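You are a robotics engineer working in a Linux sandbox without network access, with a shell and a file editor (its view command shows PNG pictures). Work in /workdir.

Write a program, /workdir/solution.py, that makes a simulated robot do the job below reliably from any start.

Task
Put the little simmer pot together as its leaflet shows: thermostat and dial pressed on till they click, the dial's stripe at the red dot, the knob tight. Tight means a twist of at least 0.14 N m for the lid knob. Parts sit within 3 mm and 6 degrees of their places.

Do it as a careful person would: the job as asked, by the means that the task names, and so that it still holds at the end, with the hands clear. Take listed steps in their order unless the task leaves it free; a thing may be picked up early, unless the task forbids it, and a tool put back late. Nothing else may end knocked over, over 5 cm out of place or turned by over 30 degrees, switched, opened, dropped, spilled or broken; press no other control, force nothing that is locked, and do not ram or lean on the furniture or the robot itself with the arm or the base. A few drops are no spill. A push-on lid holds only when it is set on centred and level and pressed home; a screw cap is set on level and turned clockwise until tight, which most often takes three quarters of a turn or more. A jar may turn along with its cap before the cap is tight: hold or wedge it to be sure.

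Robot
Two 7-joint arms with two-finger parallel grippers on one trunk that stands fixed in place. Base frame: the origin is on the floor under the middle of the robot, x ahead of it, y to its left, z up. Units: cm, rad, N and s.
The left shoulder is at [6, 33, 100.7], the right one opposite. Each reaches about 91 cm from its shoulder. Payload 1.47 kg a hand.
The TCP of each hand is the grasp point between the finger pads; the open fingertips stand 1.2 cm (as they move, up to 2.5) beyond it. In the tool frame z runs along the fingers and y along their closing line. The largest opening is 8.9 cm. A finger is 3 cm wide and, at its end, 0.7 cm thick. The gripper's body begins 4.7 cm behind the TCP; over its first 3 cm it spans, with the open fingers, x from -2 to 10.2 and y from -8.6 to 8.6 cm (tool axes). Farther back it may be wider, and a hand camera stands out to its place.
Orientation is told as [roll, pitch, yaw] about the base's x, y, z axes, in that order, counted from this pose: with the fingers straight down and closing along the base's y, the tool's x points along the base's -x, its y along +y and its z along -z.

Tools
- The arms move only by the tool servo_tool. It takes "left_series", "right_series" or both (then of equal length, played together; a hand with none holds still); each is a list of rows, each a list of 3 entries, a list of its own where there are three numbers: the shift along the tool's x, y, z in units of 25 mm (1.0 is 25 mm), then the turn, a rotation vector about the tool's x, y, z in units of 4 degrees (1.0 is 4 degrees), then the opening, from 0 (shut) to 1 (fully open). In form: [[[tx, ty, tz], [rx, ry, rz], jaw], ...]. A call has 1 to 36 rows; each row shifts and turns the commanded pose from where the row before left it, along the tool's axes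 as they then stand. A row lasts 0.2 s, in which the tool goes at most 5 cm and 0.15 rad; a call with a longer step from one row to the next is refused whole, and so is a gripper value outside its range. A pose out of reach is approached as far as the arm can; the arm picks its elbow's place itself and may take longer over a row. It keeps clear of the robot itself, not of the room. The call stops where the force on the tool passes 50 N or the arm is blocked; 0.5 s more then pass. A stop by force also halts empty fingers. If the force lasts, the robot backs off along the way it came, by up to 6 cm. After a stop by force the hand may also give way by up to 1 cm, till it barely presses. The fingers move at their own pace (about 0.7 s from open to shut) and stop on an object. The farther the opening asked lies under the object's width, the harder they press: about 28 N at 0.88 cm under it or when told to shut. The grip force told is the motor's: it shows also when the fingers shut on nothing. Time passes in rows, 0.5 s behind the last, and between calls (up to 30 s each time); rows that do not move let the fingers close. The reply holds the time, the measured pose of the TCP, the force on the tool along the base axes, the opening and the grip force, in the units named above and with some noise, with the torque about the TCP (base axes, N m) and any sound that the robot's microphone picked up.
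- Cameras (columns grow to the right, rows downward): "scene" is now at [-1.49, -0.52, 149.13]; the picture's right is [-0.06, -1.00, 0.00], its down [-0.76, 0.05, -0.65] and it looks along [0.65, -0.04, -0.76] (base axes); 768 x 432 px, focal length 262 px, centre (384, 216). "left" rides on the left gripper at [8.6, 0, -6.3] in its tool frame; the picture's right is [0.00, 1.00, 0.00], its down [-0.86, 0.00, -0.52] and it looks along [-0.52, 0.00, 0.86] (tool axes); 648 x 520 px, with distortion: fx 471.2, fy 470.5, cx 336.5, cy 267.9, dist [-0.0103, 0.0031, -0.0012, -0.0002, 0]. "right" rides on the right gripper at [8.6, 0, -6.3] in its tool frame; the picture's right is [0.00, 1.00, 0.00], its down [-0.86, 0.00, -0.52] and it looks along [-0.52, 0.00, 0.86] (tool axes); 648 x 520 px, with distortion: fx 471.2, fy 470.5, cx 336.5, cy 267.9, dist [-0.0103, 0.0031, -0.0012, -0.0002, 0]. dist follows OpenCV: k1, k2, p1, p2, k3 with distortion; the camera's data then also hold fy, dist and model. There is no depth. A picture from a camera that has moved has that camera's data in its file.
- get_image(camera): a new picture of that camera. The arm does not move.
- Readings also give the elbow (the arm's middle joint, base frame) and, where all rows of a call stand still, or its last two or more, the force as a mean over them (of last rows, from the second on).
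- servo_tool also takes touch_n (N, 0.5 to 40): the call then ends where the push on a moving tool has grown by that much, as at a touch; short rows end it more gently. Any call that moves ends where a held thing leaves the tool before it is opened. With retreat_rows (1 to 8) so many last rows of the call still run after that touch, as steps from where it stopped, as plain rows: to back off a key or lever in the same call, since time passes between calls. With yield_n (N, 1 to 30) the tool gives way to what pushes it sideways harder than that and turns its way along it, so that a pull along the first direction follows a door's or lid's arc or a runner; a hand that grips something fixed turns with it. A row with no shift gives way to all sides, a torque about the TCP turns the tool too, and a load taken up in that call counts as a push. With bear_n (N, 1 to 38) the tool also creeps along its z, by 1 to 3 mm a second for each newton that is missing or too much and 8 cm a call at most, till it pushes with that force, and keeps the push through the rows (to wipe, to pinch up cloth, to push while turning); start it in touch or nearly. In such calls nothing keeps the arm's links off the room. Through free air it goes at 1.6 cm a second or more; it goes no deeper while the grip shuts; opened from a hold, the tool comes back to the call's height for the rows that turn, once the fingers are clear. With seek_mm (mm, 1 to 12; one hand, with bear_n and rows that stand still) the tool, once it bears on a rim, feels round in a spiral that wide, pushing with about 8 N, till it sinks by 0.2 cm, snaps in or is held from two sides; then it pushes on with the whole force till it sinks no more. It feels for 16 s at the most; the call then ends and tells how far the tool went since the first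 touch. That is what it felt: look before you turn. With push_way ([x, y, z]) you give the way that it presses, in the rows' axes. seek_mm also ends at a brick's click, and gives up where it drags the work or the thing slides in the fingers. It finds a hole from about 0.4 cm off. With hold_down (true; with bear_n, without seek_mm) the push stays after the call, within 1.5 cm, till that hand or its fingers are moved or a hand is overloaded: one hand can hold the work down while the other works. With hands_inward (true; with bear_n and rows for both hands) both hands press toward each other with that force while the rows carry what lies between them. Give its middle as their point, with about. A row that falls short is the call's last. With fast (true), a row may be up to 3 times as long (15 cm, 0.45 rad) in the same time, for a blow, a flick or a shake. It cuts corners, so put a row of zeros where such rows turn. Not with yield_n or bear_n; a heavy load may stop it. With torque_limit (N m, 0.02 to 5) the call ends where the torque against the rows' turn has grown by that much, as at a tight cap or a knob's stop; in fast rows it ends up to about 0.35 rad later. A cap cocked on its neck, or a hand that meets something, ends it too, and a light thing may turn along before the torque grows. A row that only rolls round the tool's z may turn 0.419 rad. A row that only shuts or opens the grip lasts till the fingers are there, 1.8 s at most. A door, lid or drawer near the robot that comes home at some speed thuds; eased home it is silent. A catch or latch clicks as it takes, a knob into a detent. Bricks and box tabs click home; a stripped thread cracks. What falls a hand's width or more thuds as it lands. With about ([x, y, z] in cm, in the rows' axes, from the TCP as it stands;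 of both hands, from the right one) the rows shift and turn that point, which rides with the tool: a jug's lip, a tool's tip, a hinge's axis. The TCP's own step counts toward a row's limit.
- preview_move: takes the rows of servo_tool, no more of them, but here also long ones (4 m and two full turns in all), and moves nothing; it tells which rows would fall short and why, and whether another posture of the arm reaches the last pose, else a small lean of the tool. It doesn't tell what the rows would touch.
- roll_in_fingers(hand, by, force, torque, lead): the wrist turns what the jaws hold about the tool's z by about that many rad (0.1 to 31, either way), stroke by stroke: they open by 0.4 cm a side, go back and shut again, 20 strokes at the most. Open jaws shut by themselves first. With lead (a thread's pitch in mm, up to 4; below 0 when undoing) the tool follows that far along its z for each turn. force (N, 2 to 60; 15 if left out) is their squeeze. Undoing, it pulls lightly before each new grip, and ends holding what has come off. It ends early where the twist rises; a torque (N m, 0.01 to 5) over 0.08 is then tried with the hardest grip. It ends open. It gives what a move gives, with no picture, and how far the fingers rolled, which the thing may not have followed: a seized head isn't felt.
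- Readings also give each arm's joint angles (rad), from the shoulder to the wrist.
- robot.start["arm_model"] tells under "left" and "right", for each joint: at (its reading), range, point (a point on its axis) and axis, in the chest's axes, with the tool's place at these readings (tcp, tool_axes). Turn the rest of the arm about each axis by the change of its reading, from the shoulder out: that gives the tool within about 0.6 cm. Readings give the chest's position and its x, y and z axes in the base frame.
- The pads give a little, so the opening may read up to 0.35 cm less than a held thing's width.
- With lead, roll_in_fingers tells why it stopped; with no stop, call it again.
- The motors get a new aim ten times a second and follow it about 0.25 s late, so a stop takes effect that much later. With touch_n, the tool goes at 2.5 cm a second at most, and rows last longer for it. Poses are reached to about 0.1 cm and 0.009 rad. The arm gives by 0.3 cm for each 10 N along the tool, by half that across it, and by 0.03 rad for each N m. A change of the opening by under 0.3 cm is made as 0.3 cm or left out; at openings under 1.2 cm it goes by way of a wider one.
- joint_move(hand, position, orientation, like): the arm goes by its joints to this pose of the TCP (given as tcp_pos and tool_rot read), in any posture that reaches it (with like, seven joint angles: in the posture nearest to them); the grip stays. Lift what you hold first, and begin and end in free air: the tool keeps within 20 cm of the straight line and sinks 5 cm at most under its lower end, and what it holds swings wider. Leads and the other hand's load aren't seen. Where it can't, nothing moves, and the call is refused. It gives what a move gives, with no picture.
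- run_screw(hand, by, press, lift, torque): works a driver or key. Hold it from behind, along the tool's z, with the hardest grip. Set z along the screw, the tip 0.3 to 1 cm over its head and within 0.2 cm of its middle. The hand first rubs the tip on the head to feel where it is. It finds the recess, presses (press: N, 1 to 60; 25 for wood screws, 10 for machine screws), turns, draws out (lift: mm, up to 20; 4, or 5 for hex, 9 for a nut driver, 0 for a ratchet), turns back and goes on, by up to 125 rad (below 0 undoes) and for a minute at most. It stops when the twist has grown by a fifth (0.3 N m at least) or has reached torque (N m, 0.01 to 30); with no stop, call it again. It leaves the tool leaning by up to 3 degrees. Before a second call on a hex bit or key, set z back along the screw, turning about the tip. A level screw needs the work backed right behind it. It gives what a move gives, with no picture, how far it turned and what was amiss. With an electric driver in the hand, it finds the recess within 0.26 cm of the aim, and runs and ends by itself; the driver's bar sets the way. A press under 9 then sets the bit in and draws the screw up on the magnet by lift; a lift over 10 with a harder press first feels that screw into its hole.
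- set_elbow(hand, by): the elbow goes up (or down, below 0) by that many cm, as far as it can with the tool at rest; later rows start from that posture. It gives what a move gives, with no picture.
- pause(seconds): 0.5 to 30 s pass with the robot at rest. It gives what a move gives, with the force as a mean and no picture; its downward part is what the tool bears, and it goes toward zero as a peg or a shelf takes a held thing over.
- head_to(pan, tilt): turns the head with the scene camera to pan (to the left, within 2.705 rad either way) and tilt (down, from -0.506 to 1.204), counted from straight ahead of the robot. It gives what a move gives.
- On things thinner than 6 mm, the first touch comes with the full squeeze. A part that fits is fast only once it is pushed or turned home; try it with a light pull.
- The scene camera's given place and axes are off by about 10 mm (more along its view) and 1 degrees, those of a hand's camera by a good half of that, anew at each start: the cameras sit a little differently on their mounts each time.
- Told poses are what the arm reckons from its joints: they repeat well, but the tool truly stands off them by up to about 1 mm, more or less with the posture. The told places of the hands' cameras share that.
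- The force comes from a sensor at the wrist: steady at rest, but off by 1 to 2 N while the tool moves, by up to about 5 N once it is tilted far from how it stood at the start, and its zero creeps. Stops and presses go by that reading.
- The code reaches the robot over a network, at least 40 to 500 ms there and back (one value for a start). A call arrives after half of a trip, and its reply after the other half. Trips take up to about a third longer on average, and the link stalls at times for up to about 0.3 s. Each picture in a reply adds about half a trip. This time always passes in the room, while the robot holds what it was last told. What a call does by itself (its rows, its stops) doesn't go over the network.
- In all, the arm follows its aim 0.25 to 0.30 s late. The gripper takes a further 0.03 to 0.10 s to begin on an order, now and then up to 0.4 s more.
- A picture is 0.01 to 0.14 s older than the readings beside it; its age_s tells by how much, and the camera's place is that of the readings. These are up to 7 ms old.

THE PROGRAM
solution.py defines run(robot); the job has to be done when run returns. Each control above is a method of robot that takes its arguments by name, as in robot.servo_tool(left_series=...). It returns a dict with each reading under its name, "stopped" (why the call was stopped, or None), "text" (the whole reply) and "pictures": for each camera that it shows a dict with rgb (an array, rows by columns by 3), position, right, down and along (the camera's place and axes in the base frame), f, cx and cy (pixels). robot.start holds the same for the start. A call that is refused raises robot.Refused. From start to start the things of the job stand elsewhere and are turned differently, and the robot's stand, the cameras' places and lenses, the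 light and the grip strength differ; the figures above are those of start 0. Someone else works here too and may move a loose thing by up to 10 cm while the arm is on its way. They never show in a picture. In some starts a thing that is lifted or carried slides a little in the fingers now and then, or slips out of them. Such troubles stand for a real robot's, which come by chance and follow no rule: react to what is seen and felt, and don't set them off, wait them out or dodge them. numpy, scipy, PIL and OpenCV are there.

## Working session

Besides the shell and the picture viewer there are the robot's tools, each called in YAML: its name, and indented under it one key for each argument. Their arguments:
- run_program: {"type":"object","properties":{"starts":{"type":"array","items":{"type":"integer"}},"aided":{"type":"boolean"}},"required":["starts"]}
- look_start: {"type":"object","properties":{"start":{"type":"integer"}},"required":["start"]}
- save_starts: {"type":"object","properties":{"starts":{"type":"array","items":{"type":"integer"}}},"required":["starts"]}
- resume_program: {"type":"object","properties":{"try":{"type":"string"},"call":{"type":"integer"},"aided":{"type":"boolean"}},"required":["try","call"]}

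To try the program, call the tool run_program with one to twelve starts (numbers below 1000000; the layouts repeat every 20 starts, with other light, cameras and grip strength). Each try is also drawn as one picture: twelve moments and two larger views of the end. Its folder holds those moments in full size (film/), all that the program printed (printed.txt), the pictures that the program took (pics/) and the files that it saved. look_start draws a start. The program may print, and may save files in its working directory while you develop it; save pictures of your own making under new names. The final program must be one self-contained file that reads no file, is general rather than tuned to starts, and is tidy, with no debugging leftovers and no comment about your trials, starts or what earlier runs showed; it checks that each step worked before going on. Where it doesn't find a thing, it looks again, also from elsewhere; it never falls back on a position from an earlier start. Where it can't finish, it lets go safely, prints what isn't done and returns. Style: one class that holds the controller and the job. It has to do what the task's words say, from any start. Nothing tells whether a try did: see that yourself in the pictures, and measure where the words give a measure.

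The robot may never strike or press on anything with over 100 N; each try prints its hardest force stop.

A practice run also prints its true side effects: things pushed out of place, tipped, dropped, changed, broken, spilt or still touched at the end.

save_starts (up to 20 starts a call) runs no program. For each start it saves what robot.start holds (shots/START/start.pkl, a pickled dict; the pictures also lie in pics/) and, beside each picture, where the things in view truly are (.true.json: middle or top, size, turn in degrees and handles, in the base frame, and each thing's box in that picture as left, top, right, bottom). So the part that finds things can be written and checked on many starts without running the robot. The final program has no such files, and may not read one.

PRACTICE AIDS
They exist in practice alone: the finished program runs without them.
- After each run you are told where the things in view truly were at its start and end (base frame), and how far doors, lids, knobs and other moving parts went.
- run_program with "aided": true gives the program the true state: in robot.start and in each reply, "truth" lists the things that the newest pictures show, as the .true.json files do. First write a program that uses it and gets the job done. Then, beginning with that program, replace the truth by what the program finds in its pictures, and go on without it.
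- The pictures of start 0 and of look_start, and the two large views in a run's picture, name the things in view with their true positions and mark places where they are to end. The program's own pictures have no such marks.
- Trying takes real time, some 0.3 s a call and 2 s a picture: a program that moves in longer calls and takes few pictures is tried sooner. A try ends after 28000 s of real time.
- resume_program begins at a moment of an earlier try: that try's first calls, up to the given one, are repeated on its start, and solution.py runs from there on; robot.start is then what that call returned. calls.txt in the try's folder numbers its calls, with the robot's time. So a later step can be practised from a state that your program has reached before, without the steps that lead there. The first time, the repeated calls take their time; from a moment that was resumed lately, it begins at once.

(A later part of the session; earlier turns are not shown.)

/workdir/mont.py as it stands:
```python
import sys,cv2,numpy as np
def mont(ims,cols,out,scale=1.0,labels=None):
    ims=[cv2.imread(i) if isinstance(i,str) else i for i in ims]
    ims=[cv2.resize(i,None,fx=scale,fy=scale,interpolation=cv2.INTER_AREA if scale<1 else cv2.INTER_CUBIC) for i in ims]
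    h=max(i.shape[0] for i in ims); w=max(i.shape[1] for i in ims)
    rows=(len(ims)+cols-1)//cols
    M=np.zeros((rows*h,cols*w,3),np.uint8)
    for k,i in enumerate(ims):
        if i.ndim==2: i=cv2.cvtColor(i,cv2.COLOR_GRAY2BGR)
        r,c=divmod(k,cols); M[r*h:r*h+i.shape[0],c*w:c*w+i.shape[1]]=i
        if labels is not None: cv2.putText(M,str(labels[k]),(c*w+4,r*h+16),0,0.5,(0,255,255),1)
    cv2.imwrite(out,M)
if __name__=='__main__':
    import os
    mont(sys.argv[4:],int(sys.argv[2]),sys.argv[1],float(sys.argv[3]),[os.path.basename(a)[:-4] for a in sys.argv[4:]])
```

View /workdir/v/a.png

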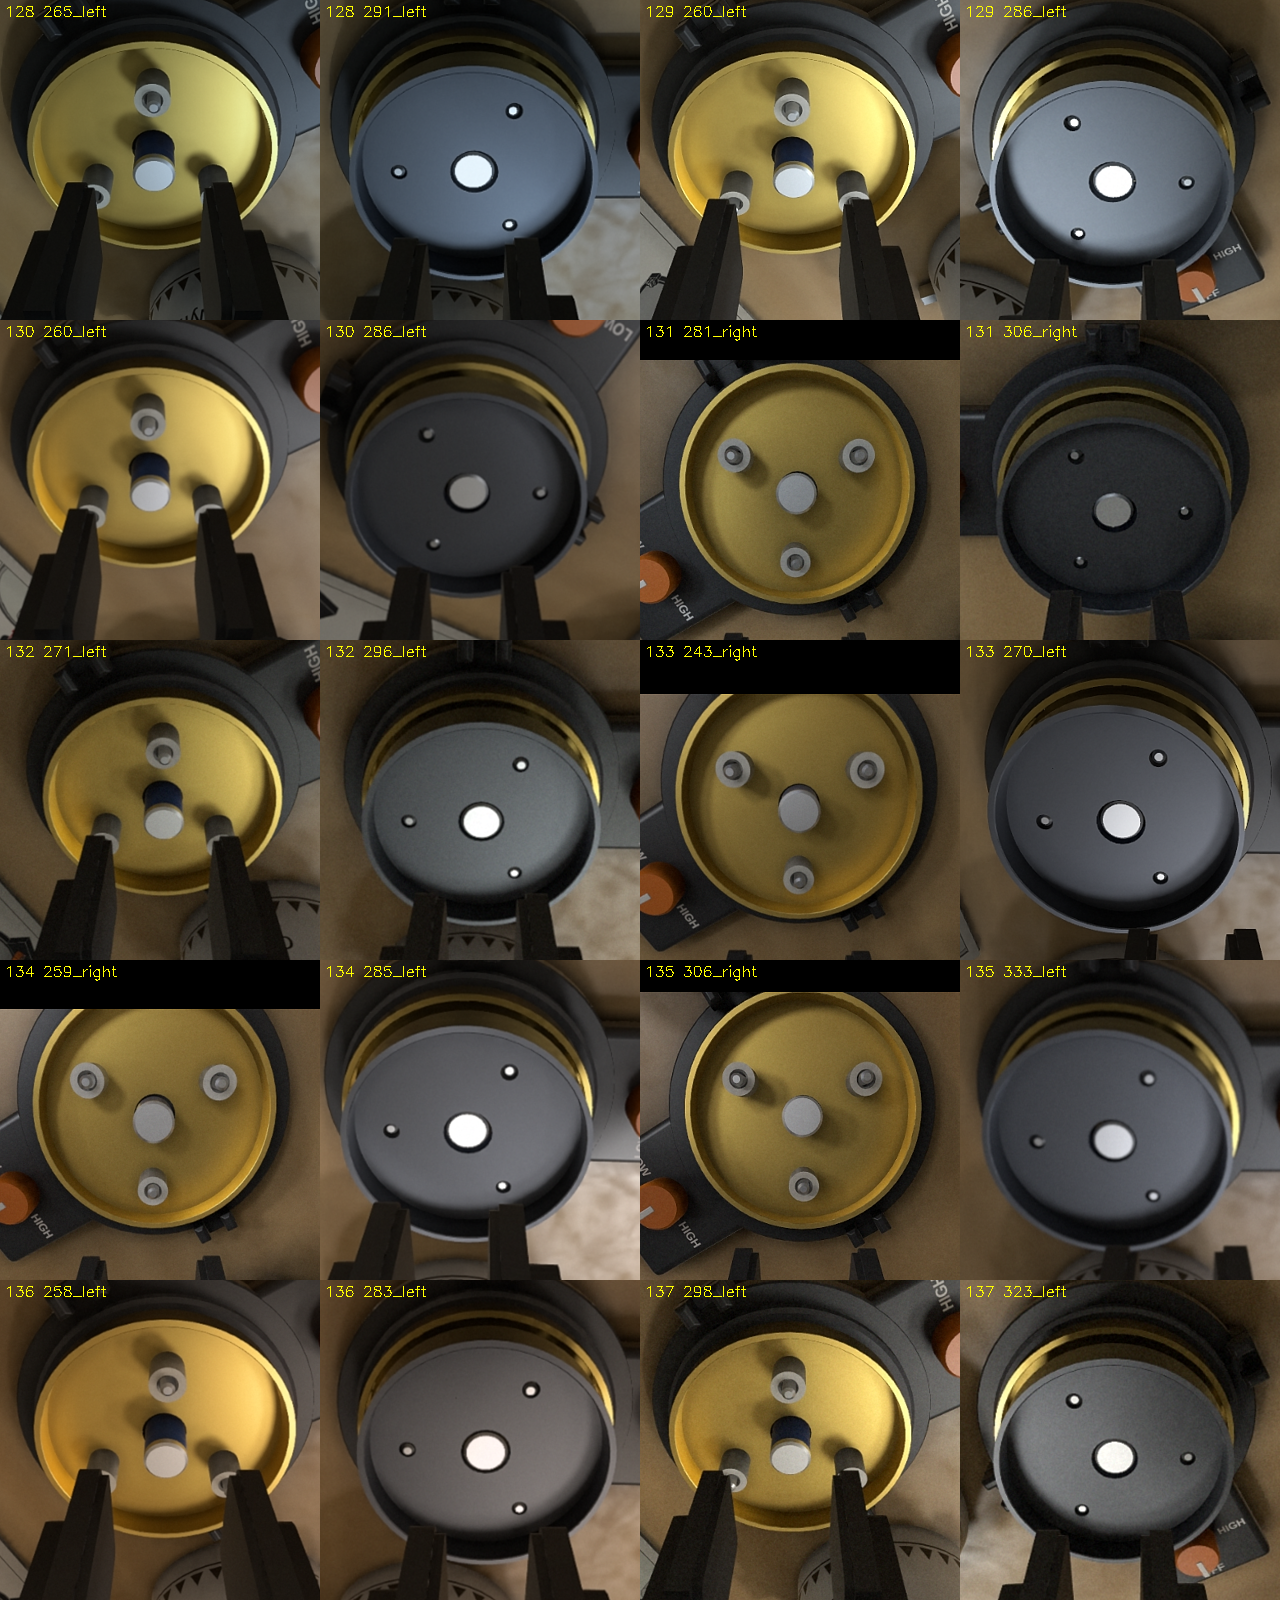

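```bash
cd /workdir && for s in 128 131 135 136; do echo == $s; ls runs/026_start$s/pics/*.png | xargs -n1 basename | sed 's/.png//; s/_left/L/; s/_right/R/' | tr '\n' ' '; echo; grep -n -i "stop\|left the" runs/026_start$s/calls.txt | head -3; done; cat src/b_parts.py | sed -n 1,210p
```

```text
== 128
000L 000R 000_scene 004R 007R 009R 012R 014R 018R 021R 025L 027L 030L 032L 036L 039L 043R 053R 060R 074R 088R 092L 101L 107L 117L 119L 129L 134L 146L 161L 170L 176L 185L 188L 196L 202L 212L 214L 227L 231L 234L 237L 241L 250L 255L 265L 267L 276L 281L 291L 293L 301L 307L 316L 318L 327L 332L 341L 345R 353R 358R 368R 370R 378R 384R 393R 395R 404R 409R 418R 420R 429R 434R 442R 459L 552R 555R 563R 569R 571R 
== 131
000L 000R 000_scene 004R 007R 009R 013R 015R 020R 022R 026L 029L 031L 034L 038L 040L 044R 054R 060R 075R 089R 095L 105L 111L 121L 124L 133L 144L 153L 163L 172L 177L 187L 204R 213R 218R 228R 230R 238R 244R 253R 256R 264R 270R 281R 283R 292R 297R 306R 308R 317R 322R 332R 334R 347R 350R 353R 355R 364R 369R 378R 380R 389R 394R 403R 405R 414R 419R 428R 430R 439R 444R 453R 455R 464R 469R 480R 496R 588L 590L 599R 605R 608R 
== 135
000L 000R 000_scene 004R 007R 009R 012R 014R 018R 021R 025L 027L 030L 032L 036L 039L 043R 053R 060R 074R 089R 095L 105L 111L 121L 124L 133L 146L 155L 160L 170L 186L 194L 200L 210L 212L 221L 226L 234L 237R 250R 253R 257R 260R 263L 272L 283R 291R 297R 306R 309L 318L 323L 333L 335L 343L 349L 358L 360L 369L 374L 383L 386R 395R 400R 410R 413L 421L 426L 436L 439R 445R 450R 460R 462R 470R 475R 485R 499L 619R 621R 630L 636L 638L 
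== 136
000L 000R 000_scene 004R 007R 009R 013R 015R 019R 021R 028L 030L 034L 036L 040L 042L 047R 057R 064R 074R 087R 090L 100L 108L 118L 121L 130L 141L 150L 155L 167L 182L 190L 196L 206L 208L 217L 222L 232L 234L 243L 248L 258L 260L 269L 274L 283L 286L 294L 300L 309L 312R 321R 328R 340R 343L 351L 357L 366L 368L 377L 382L 391L 394R 403R 410R 413R 415R 424R 431R 440R 443L 451L 456L 465L 482R 575L 577L 586L 592L 594L 
UPRIGHT, ON_SIDE, ON_TOP = (0, 0), (pi / 2, 0), (pi, 0)


def shape(solids, rounds=(), marks=(), period=0.0, rims=(), tint='grey', cap=(), rests=(), lean=0.3,
          play=(0.04, 0.03, 0.2, 0, 0, 0.02), **more):
    """A part.

    rounds: its edges that look alike at any turn;  marks: those that tell its turn, which repeats after `period`
    rims: the radii of its circles at the height `rim_z`;  least: the share of its edges that has to be found
    tint: its colour, seen round the circle `patch` (radius, z);  cap: a circle on its steel cap
    play: how it tends to shift in the fingers
    rests: the ways (pitch, turn about its own axis) other than upright in which it may come to lie
    lean: how far from such a rest it may be let go and still fall into it
    """
    solids = np.array(solids, float)
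    rounds, marks = (np.vstack([np.zeros((0, 10)), *edges]) for edges in (rounds, marks))
    edges = np.vstack([rounds, marks])
    radius = norm(edges[:, :2], axis=1).max()
    return Record(solids=solids, corners=corners(solids), rounds=rounds, marks=marks, edges=edges, period=period,
                  rims=rims, tint=tint, cap=cap, rests=[UPRIGHT, *rests], lean=lean, play=play,
                  height=solids[:, 6].max(), radius=radius, small=radius < 3, **more)


def all_round(width, z, aside=0.0):
    """The grasps of a round part: where the fingertips' middle goes, and how wide the part is there."""
    return [(frame(yaw=yaw) @ frame((0, y, z)), width) for yaw in TURNS for y in {-aside, aside}]


def middle_of(part, pose):
    return apply(pose, (0, 0, part.height / 2))


TURNS = np.arange(24) * pi / 12
POSTS = [polar(3.6, k * 2 * pi / 3) for k in range(3)]
DIAL_PIN = (-9.7, 0)
PINS = [(at, 3.0, 5.43) for at in POSTS] + [((0, 0), 3.0, 3.99), (DIAL_PIN, 2.1, 3.08)]
PANEL = box_edges(-13.37, -6, -3.96, 3.96, 0, 2.1, 0.47)
SHELL_FITTINGS = [(side * a, side * b, -half, half, foot, top) for side in (-1, 1) for a, b, half, foot, top in (
    (6.8, 8.54, 1.58, 7.5, 7.68), (7.69, 7.99, 1.18, 7.68, 9.45), (6.9, 8.15, 0.44, 0, 1.1))]

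SOCKET = np.vstack(4 * [ring(0.34, 0)])
RIM_PLAY = (0.04, 0.04, 0.2, 0.02, 0.04, 0.015)

SHAPES = {
    'base': shape(
        [tube(7.7, 0, 2.0), tube(6.63, 0, 2.73), tube(6.44, 0, 2.98), box(-13.37, -6, -3.96, 3.96, 0, 2.1)]
        + [tube(0.29, foot, top, at=at) for at, foot, top in PINS]
        + [box(i * 0.5, i * 1.25, j * 7.2, j * 8.35, 0, 3.4) for i in (-1, 1) for j in (-1, 1)],
        rounds=[ring(7.7, 2.0), ring(6.63, 2.73), ring(6.44, 2.98)],
        marks=[PANEL[PANEL[:, 8] >= 0], ring(0.25, 2.16, at=(-11.65, 0))]
        + [edge for at, foot, top in PINS for edge in (flanks(0.29, foot + 0.3, top, at), ring(0.29, top, at=at))],
        period=2 * pi, rims=(7.7,), rim_z=2.0, patch=(5, 3), least=0.45),
    'dial': shape(
        [tube(1.4, 0, 1.53), tube(1.27, 0, 1.8)],
        rounds=[ring(1.4, 1.53), ring(1.27, 1.8), ring(1.4, 0), flanks(1.4, 0.1, 1.53), SOCKET],
        marks=[outline_at(0.1, 1.46, -0.19, 0.19, 1.81)]
        + [line((1.46, y, 0.4), (1.46, y, 1.7)) for y in (-0.19, 0.19)],
        period=2 * pi, rims=(1.36,), rim_z=1.6, tint='orange', patch=(1.2, 0.9), least=0.35,
        grasps=all_round(2.8, 0.45), rests=(ON_SIDE, ON_TOP)),
    'shield': shape(
        [tube(6.11, 0, 1.42, 5.8), tube(6.11, 0, 0.13, 1.1)],
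        rounds=[ring(6.11, 1.42), ring(5.8, 1.42), ring(6.11, 0), ring(5.8, 0.13), ring(1.1, 0.13)],
        marks=[ring(0.38, 0.13, at=at) for at in POSTS],
        period=2 * pi / 3, rims=(6.11, 5.8), rim_z=1.42, tint='gold', patch=(2.4, 0.2), least=0.38,
        grasps=all_round(0.4, 0.42, 5.95), play=RIM_PLAY),
    'thermostat': shape(
        [tube(0.99, 0, 2.2), tube(0.89, 0, 2.59)],
        rounds=[ring(0.99, 0), ring(0.99, 2.2), ring(0.89, 2.59), flanks(0.99, 0, 2.2), SOCKET],
        rims=(0.95,), rim_z=2.5, tint='blue', patch=(0.8, 0.3), cap=(0.89, 2.4), least=0.5,
        grasps=all_round(2.0, 0.9), rests=(ON_SIDE, ON_TOP)),
    'spacer': shape(
        [tube(0.8, 0, 1.8, 0.36)],
        rounds=[ring(0.8, 1.8), ring(0.36, 1.8), ring(0.8, 0), flanks(0.8, 0, 1.8)],
        rims=(0.8, 0.36), rim_z=1.8, patch=(0.58, 1.8), least=0.5,
        grasps=all_round(1.6, 0.5), rests=(ON_SIDE,), lean=0.5),
    'plate': shape(
        [tube(5.6, 0, 2.1, 5.3), tube(5.6, 0, 0.69, 1.13)],
        rounds=[ring(5.6, 2.1), ring(5.3, 2.1), ring(5.6, 0), ring(5.3, 0.69), ring(1.13, 0.69)],
        marks=[ring(0.375, 0.69, at=at) for at in POSTS],
        period=2 * pi / 3, rims=(5.6, 5.3), rim_z=2.1, patch=(2.4, 0.7), least=0.38,
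        grasps=all_round(0.4, 0.98, 5.45), play=RIM_PLAY),
    'shell': shape(
        [tube(7.0, 0.2, 10.28, 6.68)] + [box(*size) for size in SHELL_FITTINGS],
        rounds=[ring(7.0, 10.28), ring(6.68, 10.28), ring(7.0, 0.2), ring(6.68, 0.2), flanks(7.0, 0.2, 10.28)],
        marks=[box_edges(*size) for size in SHELL_FITTINGS],
        period=pi, rims=(7.0, 6.68), rim_z=10.28, patch=(6.84, 10.28), least=0.33,
        grasps=all_round(0.4, 8.0, 6.84), play=RIM_PLAY),
    'handle': shape(
        [box(-1.83, -0.45, -1.67, 1.67, 0, 1.98), box(-0.52, 1.78, -2.07, 2.07, 0, 2.0)],
        marks=[box_edges(-1.83, -0.57, -1.67, 1.67, 0, 1.98), box_edges(-0.52, 1.78, -2.07, 2.07, 0, 2.0, 0.52),
               outline_at(-1.42, -0.98, -1.24, 1.24, 1.98)],
        period=2 * pi, rim_z=1.2, patch=(1.2, 1.5), least=0.55,
        grasps=[(frame((0.63, 0, 0.5), yaw), 4.1) for yaw in (0, pi)]
        + [(frame((0, 0, 0.5), yaw), 3.6) for yaw in (-pi / 2, pi / 2)],
        rests=(ON_SIDE, (pi / 2, pi / 2), (pi / 2, pi))),
    'crock': shape(
        [tube(7.39, 7.3, 7.76, 5.8), tube(6.1, 4, 7.76, 5.5), tube(5.0, 0, 4)],
        rounds=[ring(7.39, 7.76), ring(5.63, 7.98), ring(5.89, 8.16), ring(3.7, 0)],
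        rims=(7.39, 5.63), rim_z=7.85, tint='dark', patch=(5.0, 7.9), least=0.38,
        grasps=all_round(2.0, 6.5, 6.43), play=(0.04, 0.05, 0.2, 0.08, 0.04, 0.02), rests=((1.125, 0),)),
    'lid': shape(
        [tube(6.42, 0.6, 0.75), tube(1.1, 2.4, 3.66), tube(0.3, 3.6, 4.8)],
        rounds=[ring(6.42, 0.93), ring(5.2, 0.76), ring(1.1, 3.66)],
        rims=(6.42, 5.2), rim_z=0.85, patch=(5.8, 0.85), least=0.48, grasps=all_round(2.2, 2.55)),
    'knob': shape(
        [tube(1.6, 1.49, 2.47), tube(1.4, 1.49, 2.7), tube(1.05, 0, 1.49)],
        rounds=[ring(1.6, 2.47), ring(1.4, 2.7), ring(1.6, 1.49), ring(1.05, 0), flanks(1.6, 1.49, 2.47),
                flanks(1.05, 0, 1.49), SOCKET],
        rims=(1.6,), rim_z=2.2, patch=(1.0, 2.6), least=0.5,
        grasps=all_round(3.2, 1.1), rests=(ON_SIDE, (1.22, 0), ON_TOP)),
}
LEAFLET_WIDTH = 42.0
LEAFLET = np.array([box(z / 2 - 1.2, 19, -23.5, 23.5, 0, z + 2) for z in range(0, 25, 2)])


def step(kind, host, seat, depth, *finish):
    """A step of the leaflet: a part goes to a seat on its host, the last `depth` cm straight down."""
    return Record(kind=kind, host=host, seat=seat, depth=depth, finish=finish)


STEPS = [step('dial', 'base', frame((*DIAL_PIN, 2.3), pi), 1.0, 'click', 'point'),
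         step('shield', 'base', frame((0, 0, 3.0)), 2.7),
         step('thermostat', 'base', frame((0, 0, 3.1)), 1.2, 'click'),
         *[step('spacer', 'base', frame((*at, 3.17)), 2.5) for at in POSTS],
         step('plate', 'base', frame((0, 0, 4.97)), 0.8),
         step('shell', 'base', frame((0, 0, 2.17), pi / 2), 5.0),
         *[step('handle', 'shell', frame(yaw=yaw) @ frame((9.02, 0, 7.7)), 2.7) for yaw in (0, pi)],
         step('crock', 'shell', frame((0, 0, 3.5)), 7.2),
         step('lid', 'crock', frame((0, 0, 7.3)), 1.0),
         step('knob', 'lid', frame((0, 0, 4.1)), 0.8, 'screw')]
COUNTS = {kind: sum(each.kind == kind for each in STEPS) for kind in SHAPES}
PADS = (0, 0, -1.6)
SPARE_OPENING = 1.3


def fingertip(width):
    """How far the fingertips stand beyond the TCP at an opening."""
    return np.sqrt(5.5 ** 2 - (width / 2 - 0.9035) ** 2) - 3.004


def hand_solids(width):
    """Finger plates, their backs and links, then body, the box on its back and camera."""
    tip, half = fingertip(width), width / 2
    fingers = [box(-x, x, side * half, side * (half + thick), foot, top) for side in (-1, 1)
               for x, thick, foot, top in ((1.5, 0.7, -tip, 4 - tip), (0.8, 1.3, 0.75 - tip, 3), (1, 2.8, 2.4, 4),
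                                           (1, 4.3, 3.7, 7))]
    return np.array(fingers + [box(-3, 3, -4.7, 4.7, 4.6, 14), box(3, 5.3, -2, 2, 7.5, 12),
                               box(-10.2, -3, -1.8, 1.8, 4.7, 9)])


@cache
def hand_points(width):
    """Points all over a hand, closer together on its fingers."""
    points = []
    for _, x, y, a, b, foot, top in hand_solids(width):
        ends = ((x - a, x + a), (y - b, y + b), (foot, top))
        spacing = 0.55 if foot < 2 else 1.6
        points += product(*(np.linspace(low, high, int((high - low) / spacing) + 2) for low, high in ends))
    return np.array(points)


def overlap(a, b):
    """Whether two things claim the same place on the table."""
    small, large = sorted((a, b), key=lambda thing: thing.part.radius)
    middle = middle_of(small.part, small.pose)
    span = norm(middle[:2] - middle_of(large.part, large.pose)[:2])
    return (span < 0.85 * sum(max(thing.part.rims, default=1.7) for thing in (a, b))
            or distance(large.part.solids, apply(inv(large.pose), [middle]))[0] < 0.3)


@cache
def resting(kind, pitch, turn):
    """The pose of a part that is tipped over by the pitch and touches the table, with its middle over the origin."""
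    part, pose = SHAPES[kind], frame(pitch=pitch) @ frame(yaw=turn)
    lowest = apply(pose, part.rounds[:, :3] if len(part.rounds) else part.corners)[:, 2].min() if pitch else 0
    return shifted(pose, -middle_of(part, pose)[0], 0, -lowest)


def rest_of(thing):
    return max(thing.part.rests, key=lambda rest: resting(thing.kind, *rest)[2, :3] @ thing.pose[2, :3])


@cache
def grips_of(kind, rest):
    """The poses, in a part's own frame, in which a hand can take it, each with the part's width there and
    with a cost where the fingertips reach only a little way past its middle."""
    part, lying, tipped = SHAPES[kind], np.eye(4), rest[0] > 0 and SHAPES[kind].small
    grasps = product(part.grasps, (0, 0.15, 0.3, 0.45, 0.6, 0.75, -0.15, -0.3, -0.45))
    if tipped:
        lying = resting(kind, *rest)
        x, y, _ = apply(lying, part.corners).T
        across = [(frame((x.min() + up, 0, 0.3), yaw), np.ptp(y)) for up in (1.3, 1.6, 2.0) for yaw in (0, pi)]
        others = [(frame((aside, 0, 0.3), yaw), np.ptp(y)) for aside in (-1, -0.4) for yaw in (0, pi)]
        if rest != ON_TOP:
            others += [(frame((0, aside, 0.3), yaw), part.height)
                       for aside in (-0.8, 0, 0.8) for yaw in (-pi / 2, pi / 2)]
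        grasps = [*product(across, (-0.6, -0.45, -0.3, -0.15, 0, 0.2, 0.45, 0.7, 0.85, 1)),
                  *product(others, (-0.3, 0, 0.2, 0.45, 0.7))]
    grips, waist = [], np.outer(np.linspace(*part.solids[0, 5:], 7), (0, 0, 1))
    for (place, width), pitch in grasps:
        rise = fingertip(width) * np.cos(pitch) + 1.5 * abs(np.sin(pitch))
        grip = inv(lying) @ place @ frame((1.4 * np.sin(pitch), 0, rise), pitch=pitch)
        x, _, z = apply(inv(grip), waist).T
        depth = np.minimum(z + fingertip(width), 1.5 - abs(x)).max() + 0.4 * (width == part.height) if tipped else 1
        hand = apply(grip, hand_points(round(width + SPARE_OPENING, 1)))
        if depth > 0.2 and distance(part.solids, hand).min() > 0.15:
            grips.append((grip, width, 3 * max(0.6 - depth, 0)))
    return grips
```

```bash
cd /workdir && p() { for n in "${@:2}"; do ls runs/026_start$1/pics/${n}_*.png; done; }; python3 mont.py v/a.png 4 0.5 $(p 128 214 227 231 234) $(p 131 334 347 350 353) $(p 135 234 237 250 253) $(p 136 394 403 410 413)
```

```text
(no output)
```

View /workdir/v/a.png

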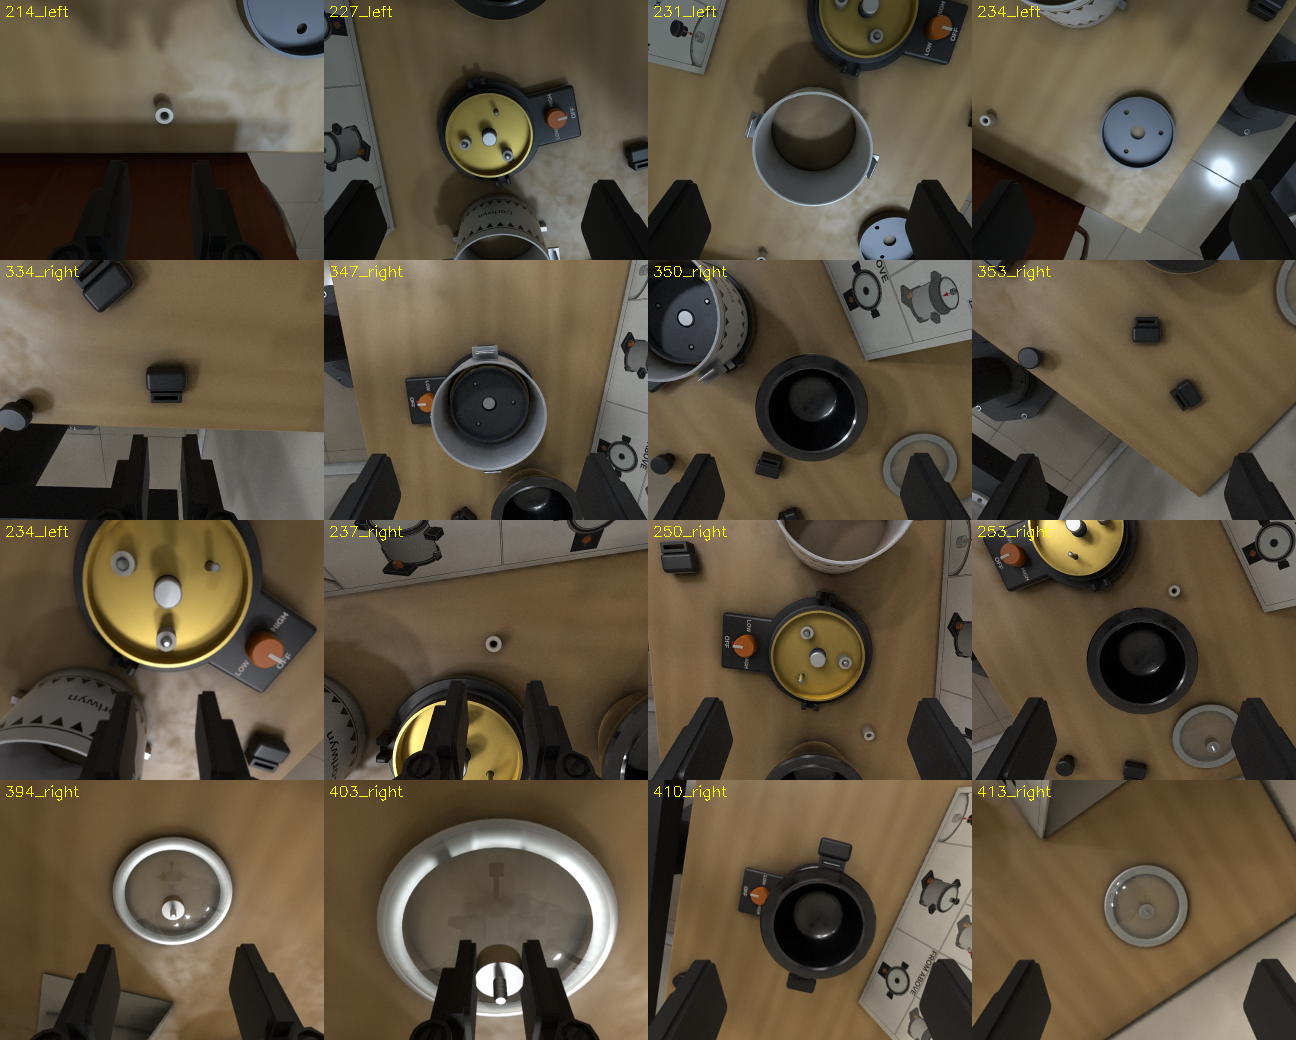

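```bash
cd /workdir && cat src/a_geom.py src/d_arm.py
```

```text
"""Puts the little simmer pot together in the order of its leaflet.

Every part is known by its shape.  The shapes are fitted to the edges in the hand cameras' pictures to
find the parts on the table, in the fingers and on the pot, and they serve to keep the hands clear.
Lengths are in cm, angles in rad, poses are 4 x 4 matrices.  A hand's pose has its origin at the TCP, z
pointing back along the fingers, y along their closing line and x away from the camera.
"""
import re
from contextlib import suppress
from functools import cache, partial
from itertools import product
from types import SimpleNamespace as Record

import cv2
import numpy as np
from numpy import pi
from numpy.linalg import inv, norm
from scipy.optimize import least_squares
from scipy.spatial.transform import Rotation

# ---------------------------------------------------------------------------------------------- poses


def wrap(angle, period=2 * pi):
    return (angle + period / 2) % period - period / 2


def frame(position=(0, 0, 0), yaw=0.0, pitch=0.0, roll=0.0):
    (cy, cp, cr), (sy, sp, sr) = np.cos([yaw, pitch, roll]), np.sin([yaw, pitch, roll])
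    return np.array([[cy * cp, cy * sp * sr - sy * cr, cy * sp * cr + sy * sr, position[0]],
                     [sy * cp, sy * sp * sr + cy * cr, sy * sp * cr - cy * sr, position[1]],
                     [-sp, cp * sr, cp * cr, position[2]], [0, 0, 0, 1]])


def nudge(change):
    """The pose given by a shift and a rotation vector."""
    pose = frame(change[:3])
    pose[:3, :3] = cv2.Rodrigues(np.array(change[3:], float))[0]
    return pose


def shifted(pose, x=0.0, y=0.0, z=0.0):
    return frame((x, y, z)) @ pose


def turn_of(pose):
    return Rotation.from_matrix(pose[:3, :3]).as_rotvec()


def between(a, b, share):
    """The pose that lies a share of the way from a to b."""
    step = inv(a) @ b
    return a @ nudge(share * np.r_[step[:3, 3], turn_of(step)])


def heading(pose):
    return np.arctan2(-pose[0, 1], pose[1, 1])


def tilt(pose):
    return np.arccos(np.clip(pose[2, 2], -1, 1))


def apply(pose, points):
    return np.asarray(points, float) @ pose[:3, :3].T + pose[:3, 3]


def apart(a, b):
    """The level distance between two poses."""
    return norm(a[:2, 3] - b[:2, 3])


def polar(radius, angle):
    return radius * np.cos(angle), radius * np.sin(angle)


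# --------------------------------------------------------------------------------------------- shapes
# A solid is a row: is it round, middle x, y, outer radius or half length, bore or half width, foot, top.
# An edge is a set of rows: point, tangent, outward direction of its rounding, radius of the rounding.


def tube(radius, foot, top, bore=0.0, at=(0, 0)):
    return [1, *at, radius, bore, foot, top]


def box(x0, x1, y0, y1, foot, top):
    return [0, (x0 + x1) / 2, (y0 + y1) / 2, abs(x1 - x0) / 2, abs(y1 - y0) / 2, foot, top]


def ring(radius, z, rounding=0.0, up=1, at=(0, 0)):
    angles = np.linspace(0, 2 * pi, int(np.clip(radius * 42, 12, 96)), endpoint=False)
    out = np.c_[np.cos(angles), np.sin(angles), up + 0 * angles]
    points = out * (radius, radius, 0) + (*at, z) - out * rounding
    return np.c_[points, -out[:, 1], out[:, 0], 0 * angles, out, rounding + 0 * angles]


def line(a, b, rounding=0.0, out=(0, 0, 0)):
    """A straight edge; with a rounding but no outward direction, the two flanks of a rod."""
    a, b, out = np.array([a, b, out], float)
    count = int(np.clip(norm(b - a) / 0.17, 3, 20))
    points = a + np.outer((np.arange(count) + 0.5) / count, b - a) - out * rounding
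    return np.c_[points, np.tile([*(b - a) / norm(b - a), *out, rounding], (count, 1))]


def flanks(radius, foot, top, at=(0, 0)):
    return line((*at, foot), (*at, top), radius)


def box_edges(x0, x1, y0, y1, foot, top, rounding=0.0):
    ends = np.sort([[x0, x1], [y0, y1], [foot, top]])
    edges = []
    for axis, i, j in product(range(3), (-1, 1), (-1, 1)):
        out, along = np.roll([0, i, j], axis), np.eye(3)[axis]
        middle = ends.mean(1) + out * (ends[:, 1] - ends[:, 0]) / 2
        half = along * (np.ptp(ends[axis]) / 2 - rounding)
        edges.append(line(middle - half, middle + half, rounding, out))
    return np.vstack(edges)


def outline_at(x0, x1, y0, y1, z):
    corners = [(x0, y0, z), (x1, y0, z), (x1, y1, z), (x0, y1, z)]
    return np.vstack([line(corners[i - 1], corners[i]) for i in range(4)])


def distance(solids, points):
    """How far each point lies outside the nearest of the solids."""
    is_round, cx, cy, a, b, foot, top = solids.T[:, :, None]
    x, y, z = points[:, 0] - cx, points[:, 1] - cy, points[:, 2]
    radius = np.hypot(x, y)
    level = np.where(is_round, np.maximum(radius - a, np.where(b > 0, b - radius, -9)),
                     np.maximum(abs(x) - a, abs(y) - b))
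    return np.maximum(level, np.maximum(foot - z, z - top)).min(0)


def corners(solids):
    """The corners of a box round each of the solids."""
    return np.array([(x + i * a, y + j * (a if is_round else b), z) for is_round, x, y, a, b, *ends in solids
                     for i, j, z in product((-1, 1), (-1, 1), ends)])


def bounds(solids):
    """One box round all the solids."""
    half = np.c_[solids[:, 3], np.where(solids[:, 0], solids[:, 3], solids[:, 4])]
    (x0, y0), (x1, y1) = (solids[:, 1:3] - half).min(0), (solids[:, 1:3] + half).max(0)
    return np.array([box(x0, x1, y0, y1, solids[:, 5].min(), solids[:, 6].max())])


def hidden(solids, points, eye, grow):
    """Which of the points the solids, grown a little, hide from the eye."""
    is_round, cx, cy, a, b, foot, top = solids.T[:, :, None]
    x, y, z = points[:, 0] - cx, points[:, 1] - cy, points[:, 2]
    dx, dy, dz = (eye - points + 1e-7).T

    def slab(offset, rate, half):
        return -offset / rate - half / abs(rate), -offset / rate + half / abs(rate)

    def disc(radius):
        rate = dx * dx + dy * dy
        middle = -(x * dx + y * dy) / rate
        half = np.sqrt(np.maximum(middle ** 2 - (x * x + y * y - radius ** 2) / rate, 0))
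        return middle - half, middle + half

    high, outer, inner = slab(z - (foot + top) / 2, dz, (top - foot) / 2 + grow), disc(a + grow), disc(b - grow)
    long, wide = slab(x, dx, a + grow), slab(y, dy, b + grow)
    enter = np.maximum(np.maximum(high[0], 0), np.where(is_round, outer[0], np.maximum(long[0], wide[0])))
    leave = np.minimum(np.minimum(high[1], 1), np.where(is_round, outer[1], np.minimum(long[1], wide[1])))
    in_bore = (is_round > 0) & (b > 0) & (enter >= inner[0]) & (leave <= inner[1])
    return ((enter < leave) & ~in_bore).any(0)




# ----------------------------------------------------------------------------------------------- arms

SIDES = {'right': -1, 'left': 1}
FLIP = np.diag([-1.0, 1, -1, 1])
FULLY_OPEN = 8.9
CAMERA, SIGHT = np.array((-8.615, 0, 6.3)), np.array((0.517, 0, -0.856))
JOINT_LOW, JOINT_HIGH = np.array((-2.9, -1.9, -1, 0.3, -2.2, 0.3, -2.8)), np.array((2.9, 1.9, 1, 3.0, 2.2, 2.9, 2.8))
LONGEST_REACH = 63.3


def make_arm(start, hand):
    model, chest = start['arm_model'][hand], frame(start['chest position'])
    chest[:3, :3] = np.array(start['chest axes']).T
    tool = frame(model['tcp'])
    tool[:3, :3] = np.array(model['tool_axes']).T
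    points = apply(chest, model['point'])
    return Record(side=SIDES[hand], joints=np.array(model['at']), points=points, shoulder=points[0],
                  axes=np.array(model['axis']) @ chest[:3, :3].T, pose=chest @ tool @ FLIP)


def arm_at(arm, joints):
    """The hand's pose at these joint angles, and a point and the axis of each joint."""
    moved, points, axes = np.eye(4), [], []
    for point, axis, angle in zip(arm.points, arm.axes, joints - arm.joints):
        points.append(apply(moved, point))
        axes.append(moved[:3, :3] @ axis)
        turn = nudge((*point, *axis * angle))
        turn[:3, 3] -= turn[:3, :3] @ point
        moved = moved @ turn
    return moved @ arm.pose, np.array(points), np.array(axes)


def bearing(arm, point):
    return np.arctan2(point[1] - arm.shoulder[1], point[0] - arm.shoulder[0])


def stretch(arm, pose):
    """About how far the wrist is from the shoulder, and how far it is rolled, with the hand at a pose."""
    x, y, z = apply(inv(pose), arm.shoulder)
    return np.hypot(np.hypot(x, y) - 7.6, z - 24.7), arm.side * np.arctan2(-y, x)


def posture(arm, pose):
    """Joint angles for a pose with the elbow above the arm's line, or None."""
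    length, roll = stretch(arm, pose)
    if length > LONGEST_REACH + 1:
        return None
    joints = np.array((-arm.side * bearing(arm, pose[:3, 3]), 0.1, 0, 1.7, 0, 1.3, roll))
    for _ in range(40):
        reached, points, axes = arm_at(arm, joints)
        miss = np.r_[pose[:3, 3] - reached[:3, 3], 30 * turn_of(pose @ inv(reached))]
        if abs(miss).max() < 0.05:
            joints[6] = wrap(joints[6])
            inside = (joints > JOINT_LOW).all() and (joints < JOINT_HIGH).all()
            return joints if inside and norm(points[5] - arm.shoulder) < LONGEST_REACH else None
        slopes = np.c_[np.cross(axes, reached[:3, 3] - points), 30 * axes].T * (np.arange(7) != 2)
        change = np.linalg.solve(slopes.T @ slopes + 0.3 * np.eye(7), slopes.T @ miss)
        joints += change / max(1, abs(change).max() / 0.4)
    return None


def swing(start, end):
    return np.linspace(start, end, int(abs(end - start).max() / 0.12) + 2)


def arm_balls(arm, joints):
    """Balls (middle, radius) that hold the forearm, which bulges to its right, and the wrist."""
    pose, points, axes = arm_at(arm, joints)
    elbow, wrist = points[3], points[5]
    right = -axes[3] * np.sign(axes[3] @ np.cross((0, 0, 1), wrist - arm.shoulder))
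    middles = [elbow + 6.1 * right, (elbow + wrist) / 2 + 4.9 * right, elbow, (elbow + wrist) / 2, wrist,
               *apply(pose, [(0, 0, 17), (0, 0, 24)])]
    return np.c_[middles, (7, 7, 7, 7, 7, 5, 5.5)]


def aimed_at(point, span, yaw, pitch):
    """The pose of a hand whose camera looks at the point from that far."""
    return frame(point, yaw, pitch) @ frame(-CAMERA - span * SIGHT)


def told_offset(views):
    """The small and mostly level shift between the frames in which a hand and its camera are told."""
    slopes = np.vstack([np.c_[np.eye(3), view.hand[:3, :3]] for view in views] + [np.eye(6)[2]])
    gaps = np.concatenate([(view.hand - view.told)[:3, 3] for view in views] + [[0.03]])
    return np.linalg.lstsq(slopes, gaps, rcond=None)[0][:3]


def fingertips_on(point, yaw, pitch, width):
    """The pose of a hand whose lowest fingertip edge has its middle at the point."""
    return frame(point, yaw, pitch) @ frame((-1.5 * np.sign(pitch), 0, fingertip(width)))


def arm_solids(arm, pose, width):
    """A hand and its arm as obstacles."""
    tubes = [tube(radius, z - radius, z + radius, at=(x, y)) for x, y, z, radius in arm_balls(arm, posture(arm, pose))]
    return [(hand_solids(width), pose), (np.array(tubes), np.eye(4))]


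def rows_along(start, legs, jaw):
    """Rows for servo_tool that go straight to each (pose, longest shift of a row) in turn."""
    rows = []
    for goal, stride in legs:
        whole = inv(start) @ goal
        count = int(max(norm(whole[:3, 3]) / stride, norm(turn_of(whole)) / 0.1)) + 1
        poses = [between(start, goal, k / count) @ FLIP for k in range(count + 1)]
        for move in (inv(a) @ b for a, b in zip(poses, poses[1:])):
            rows.append([(move[:3, 3] / 2.5).tolist(), (turn_of(move) / np.radians(4)).tolist(), jaw])
        start = goal
    return rows
```

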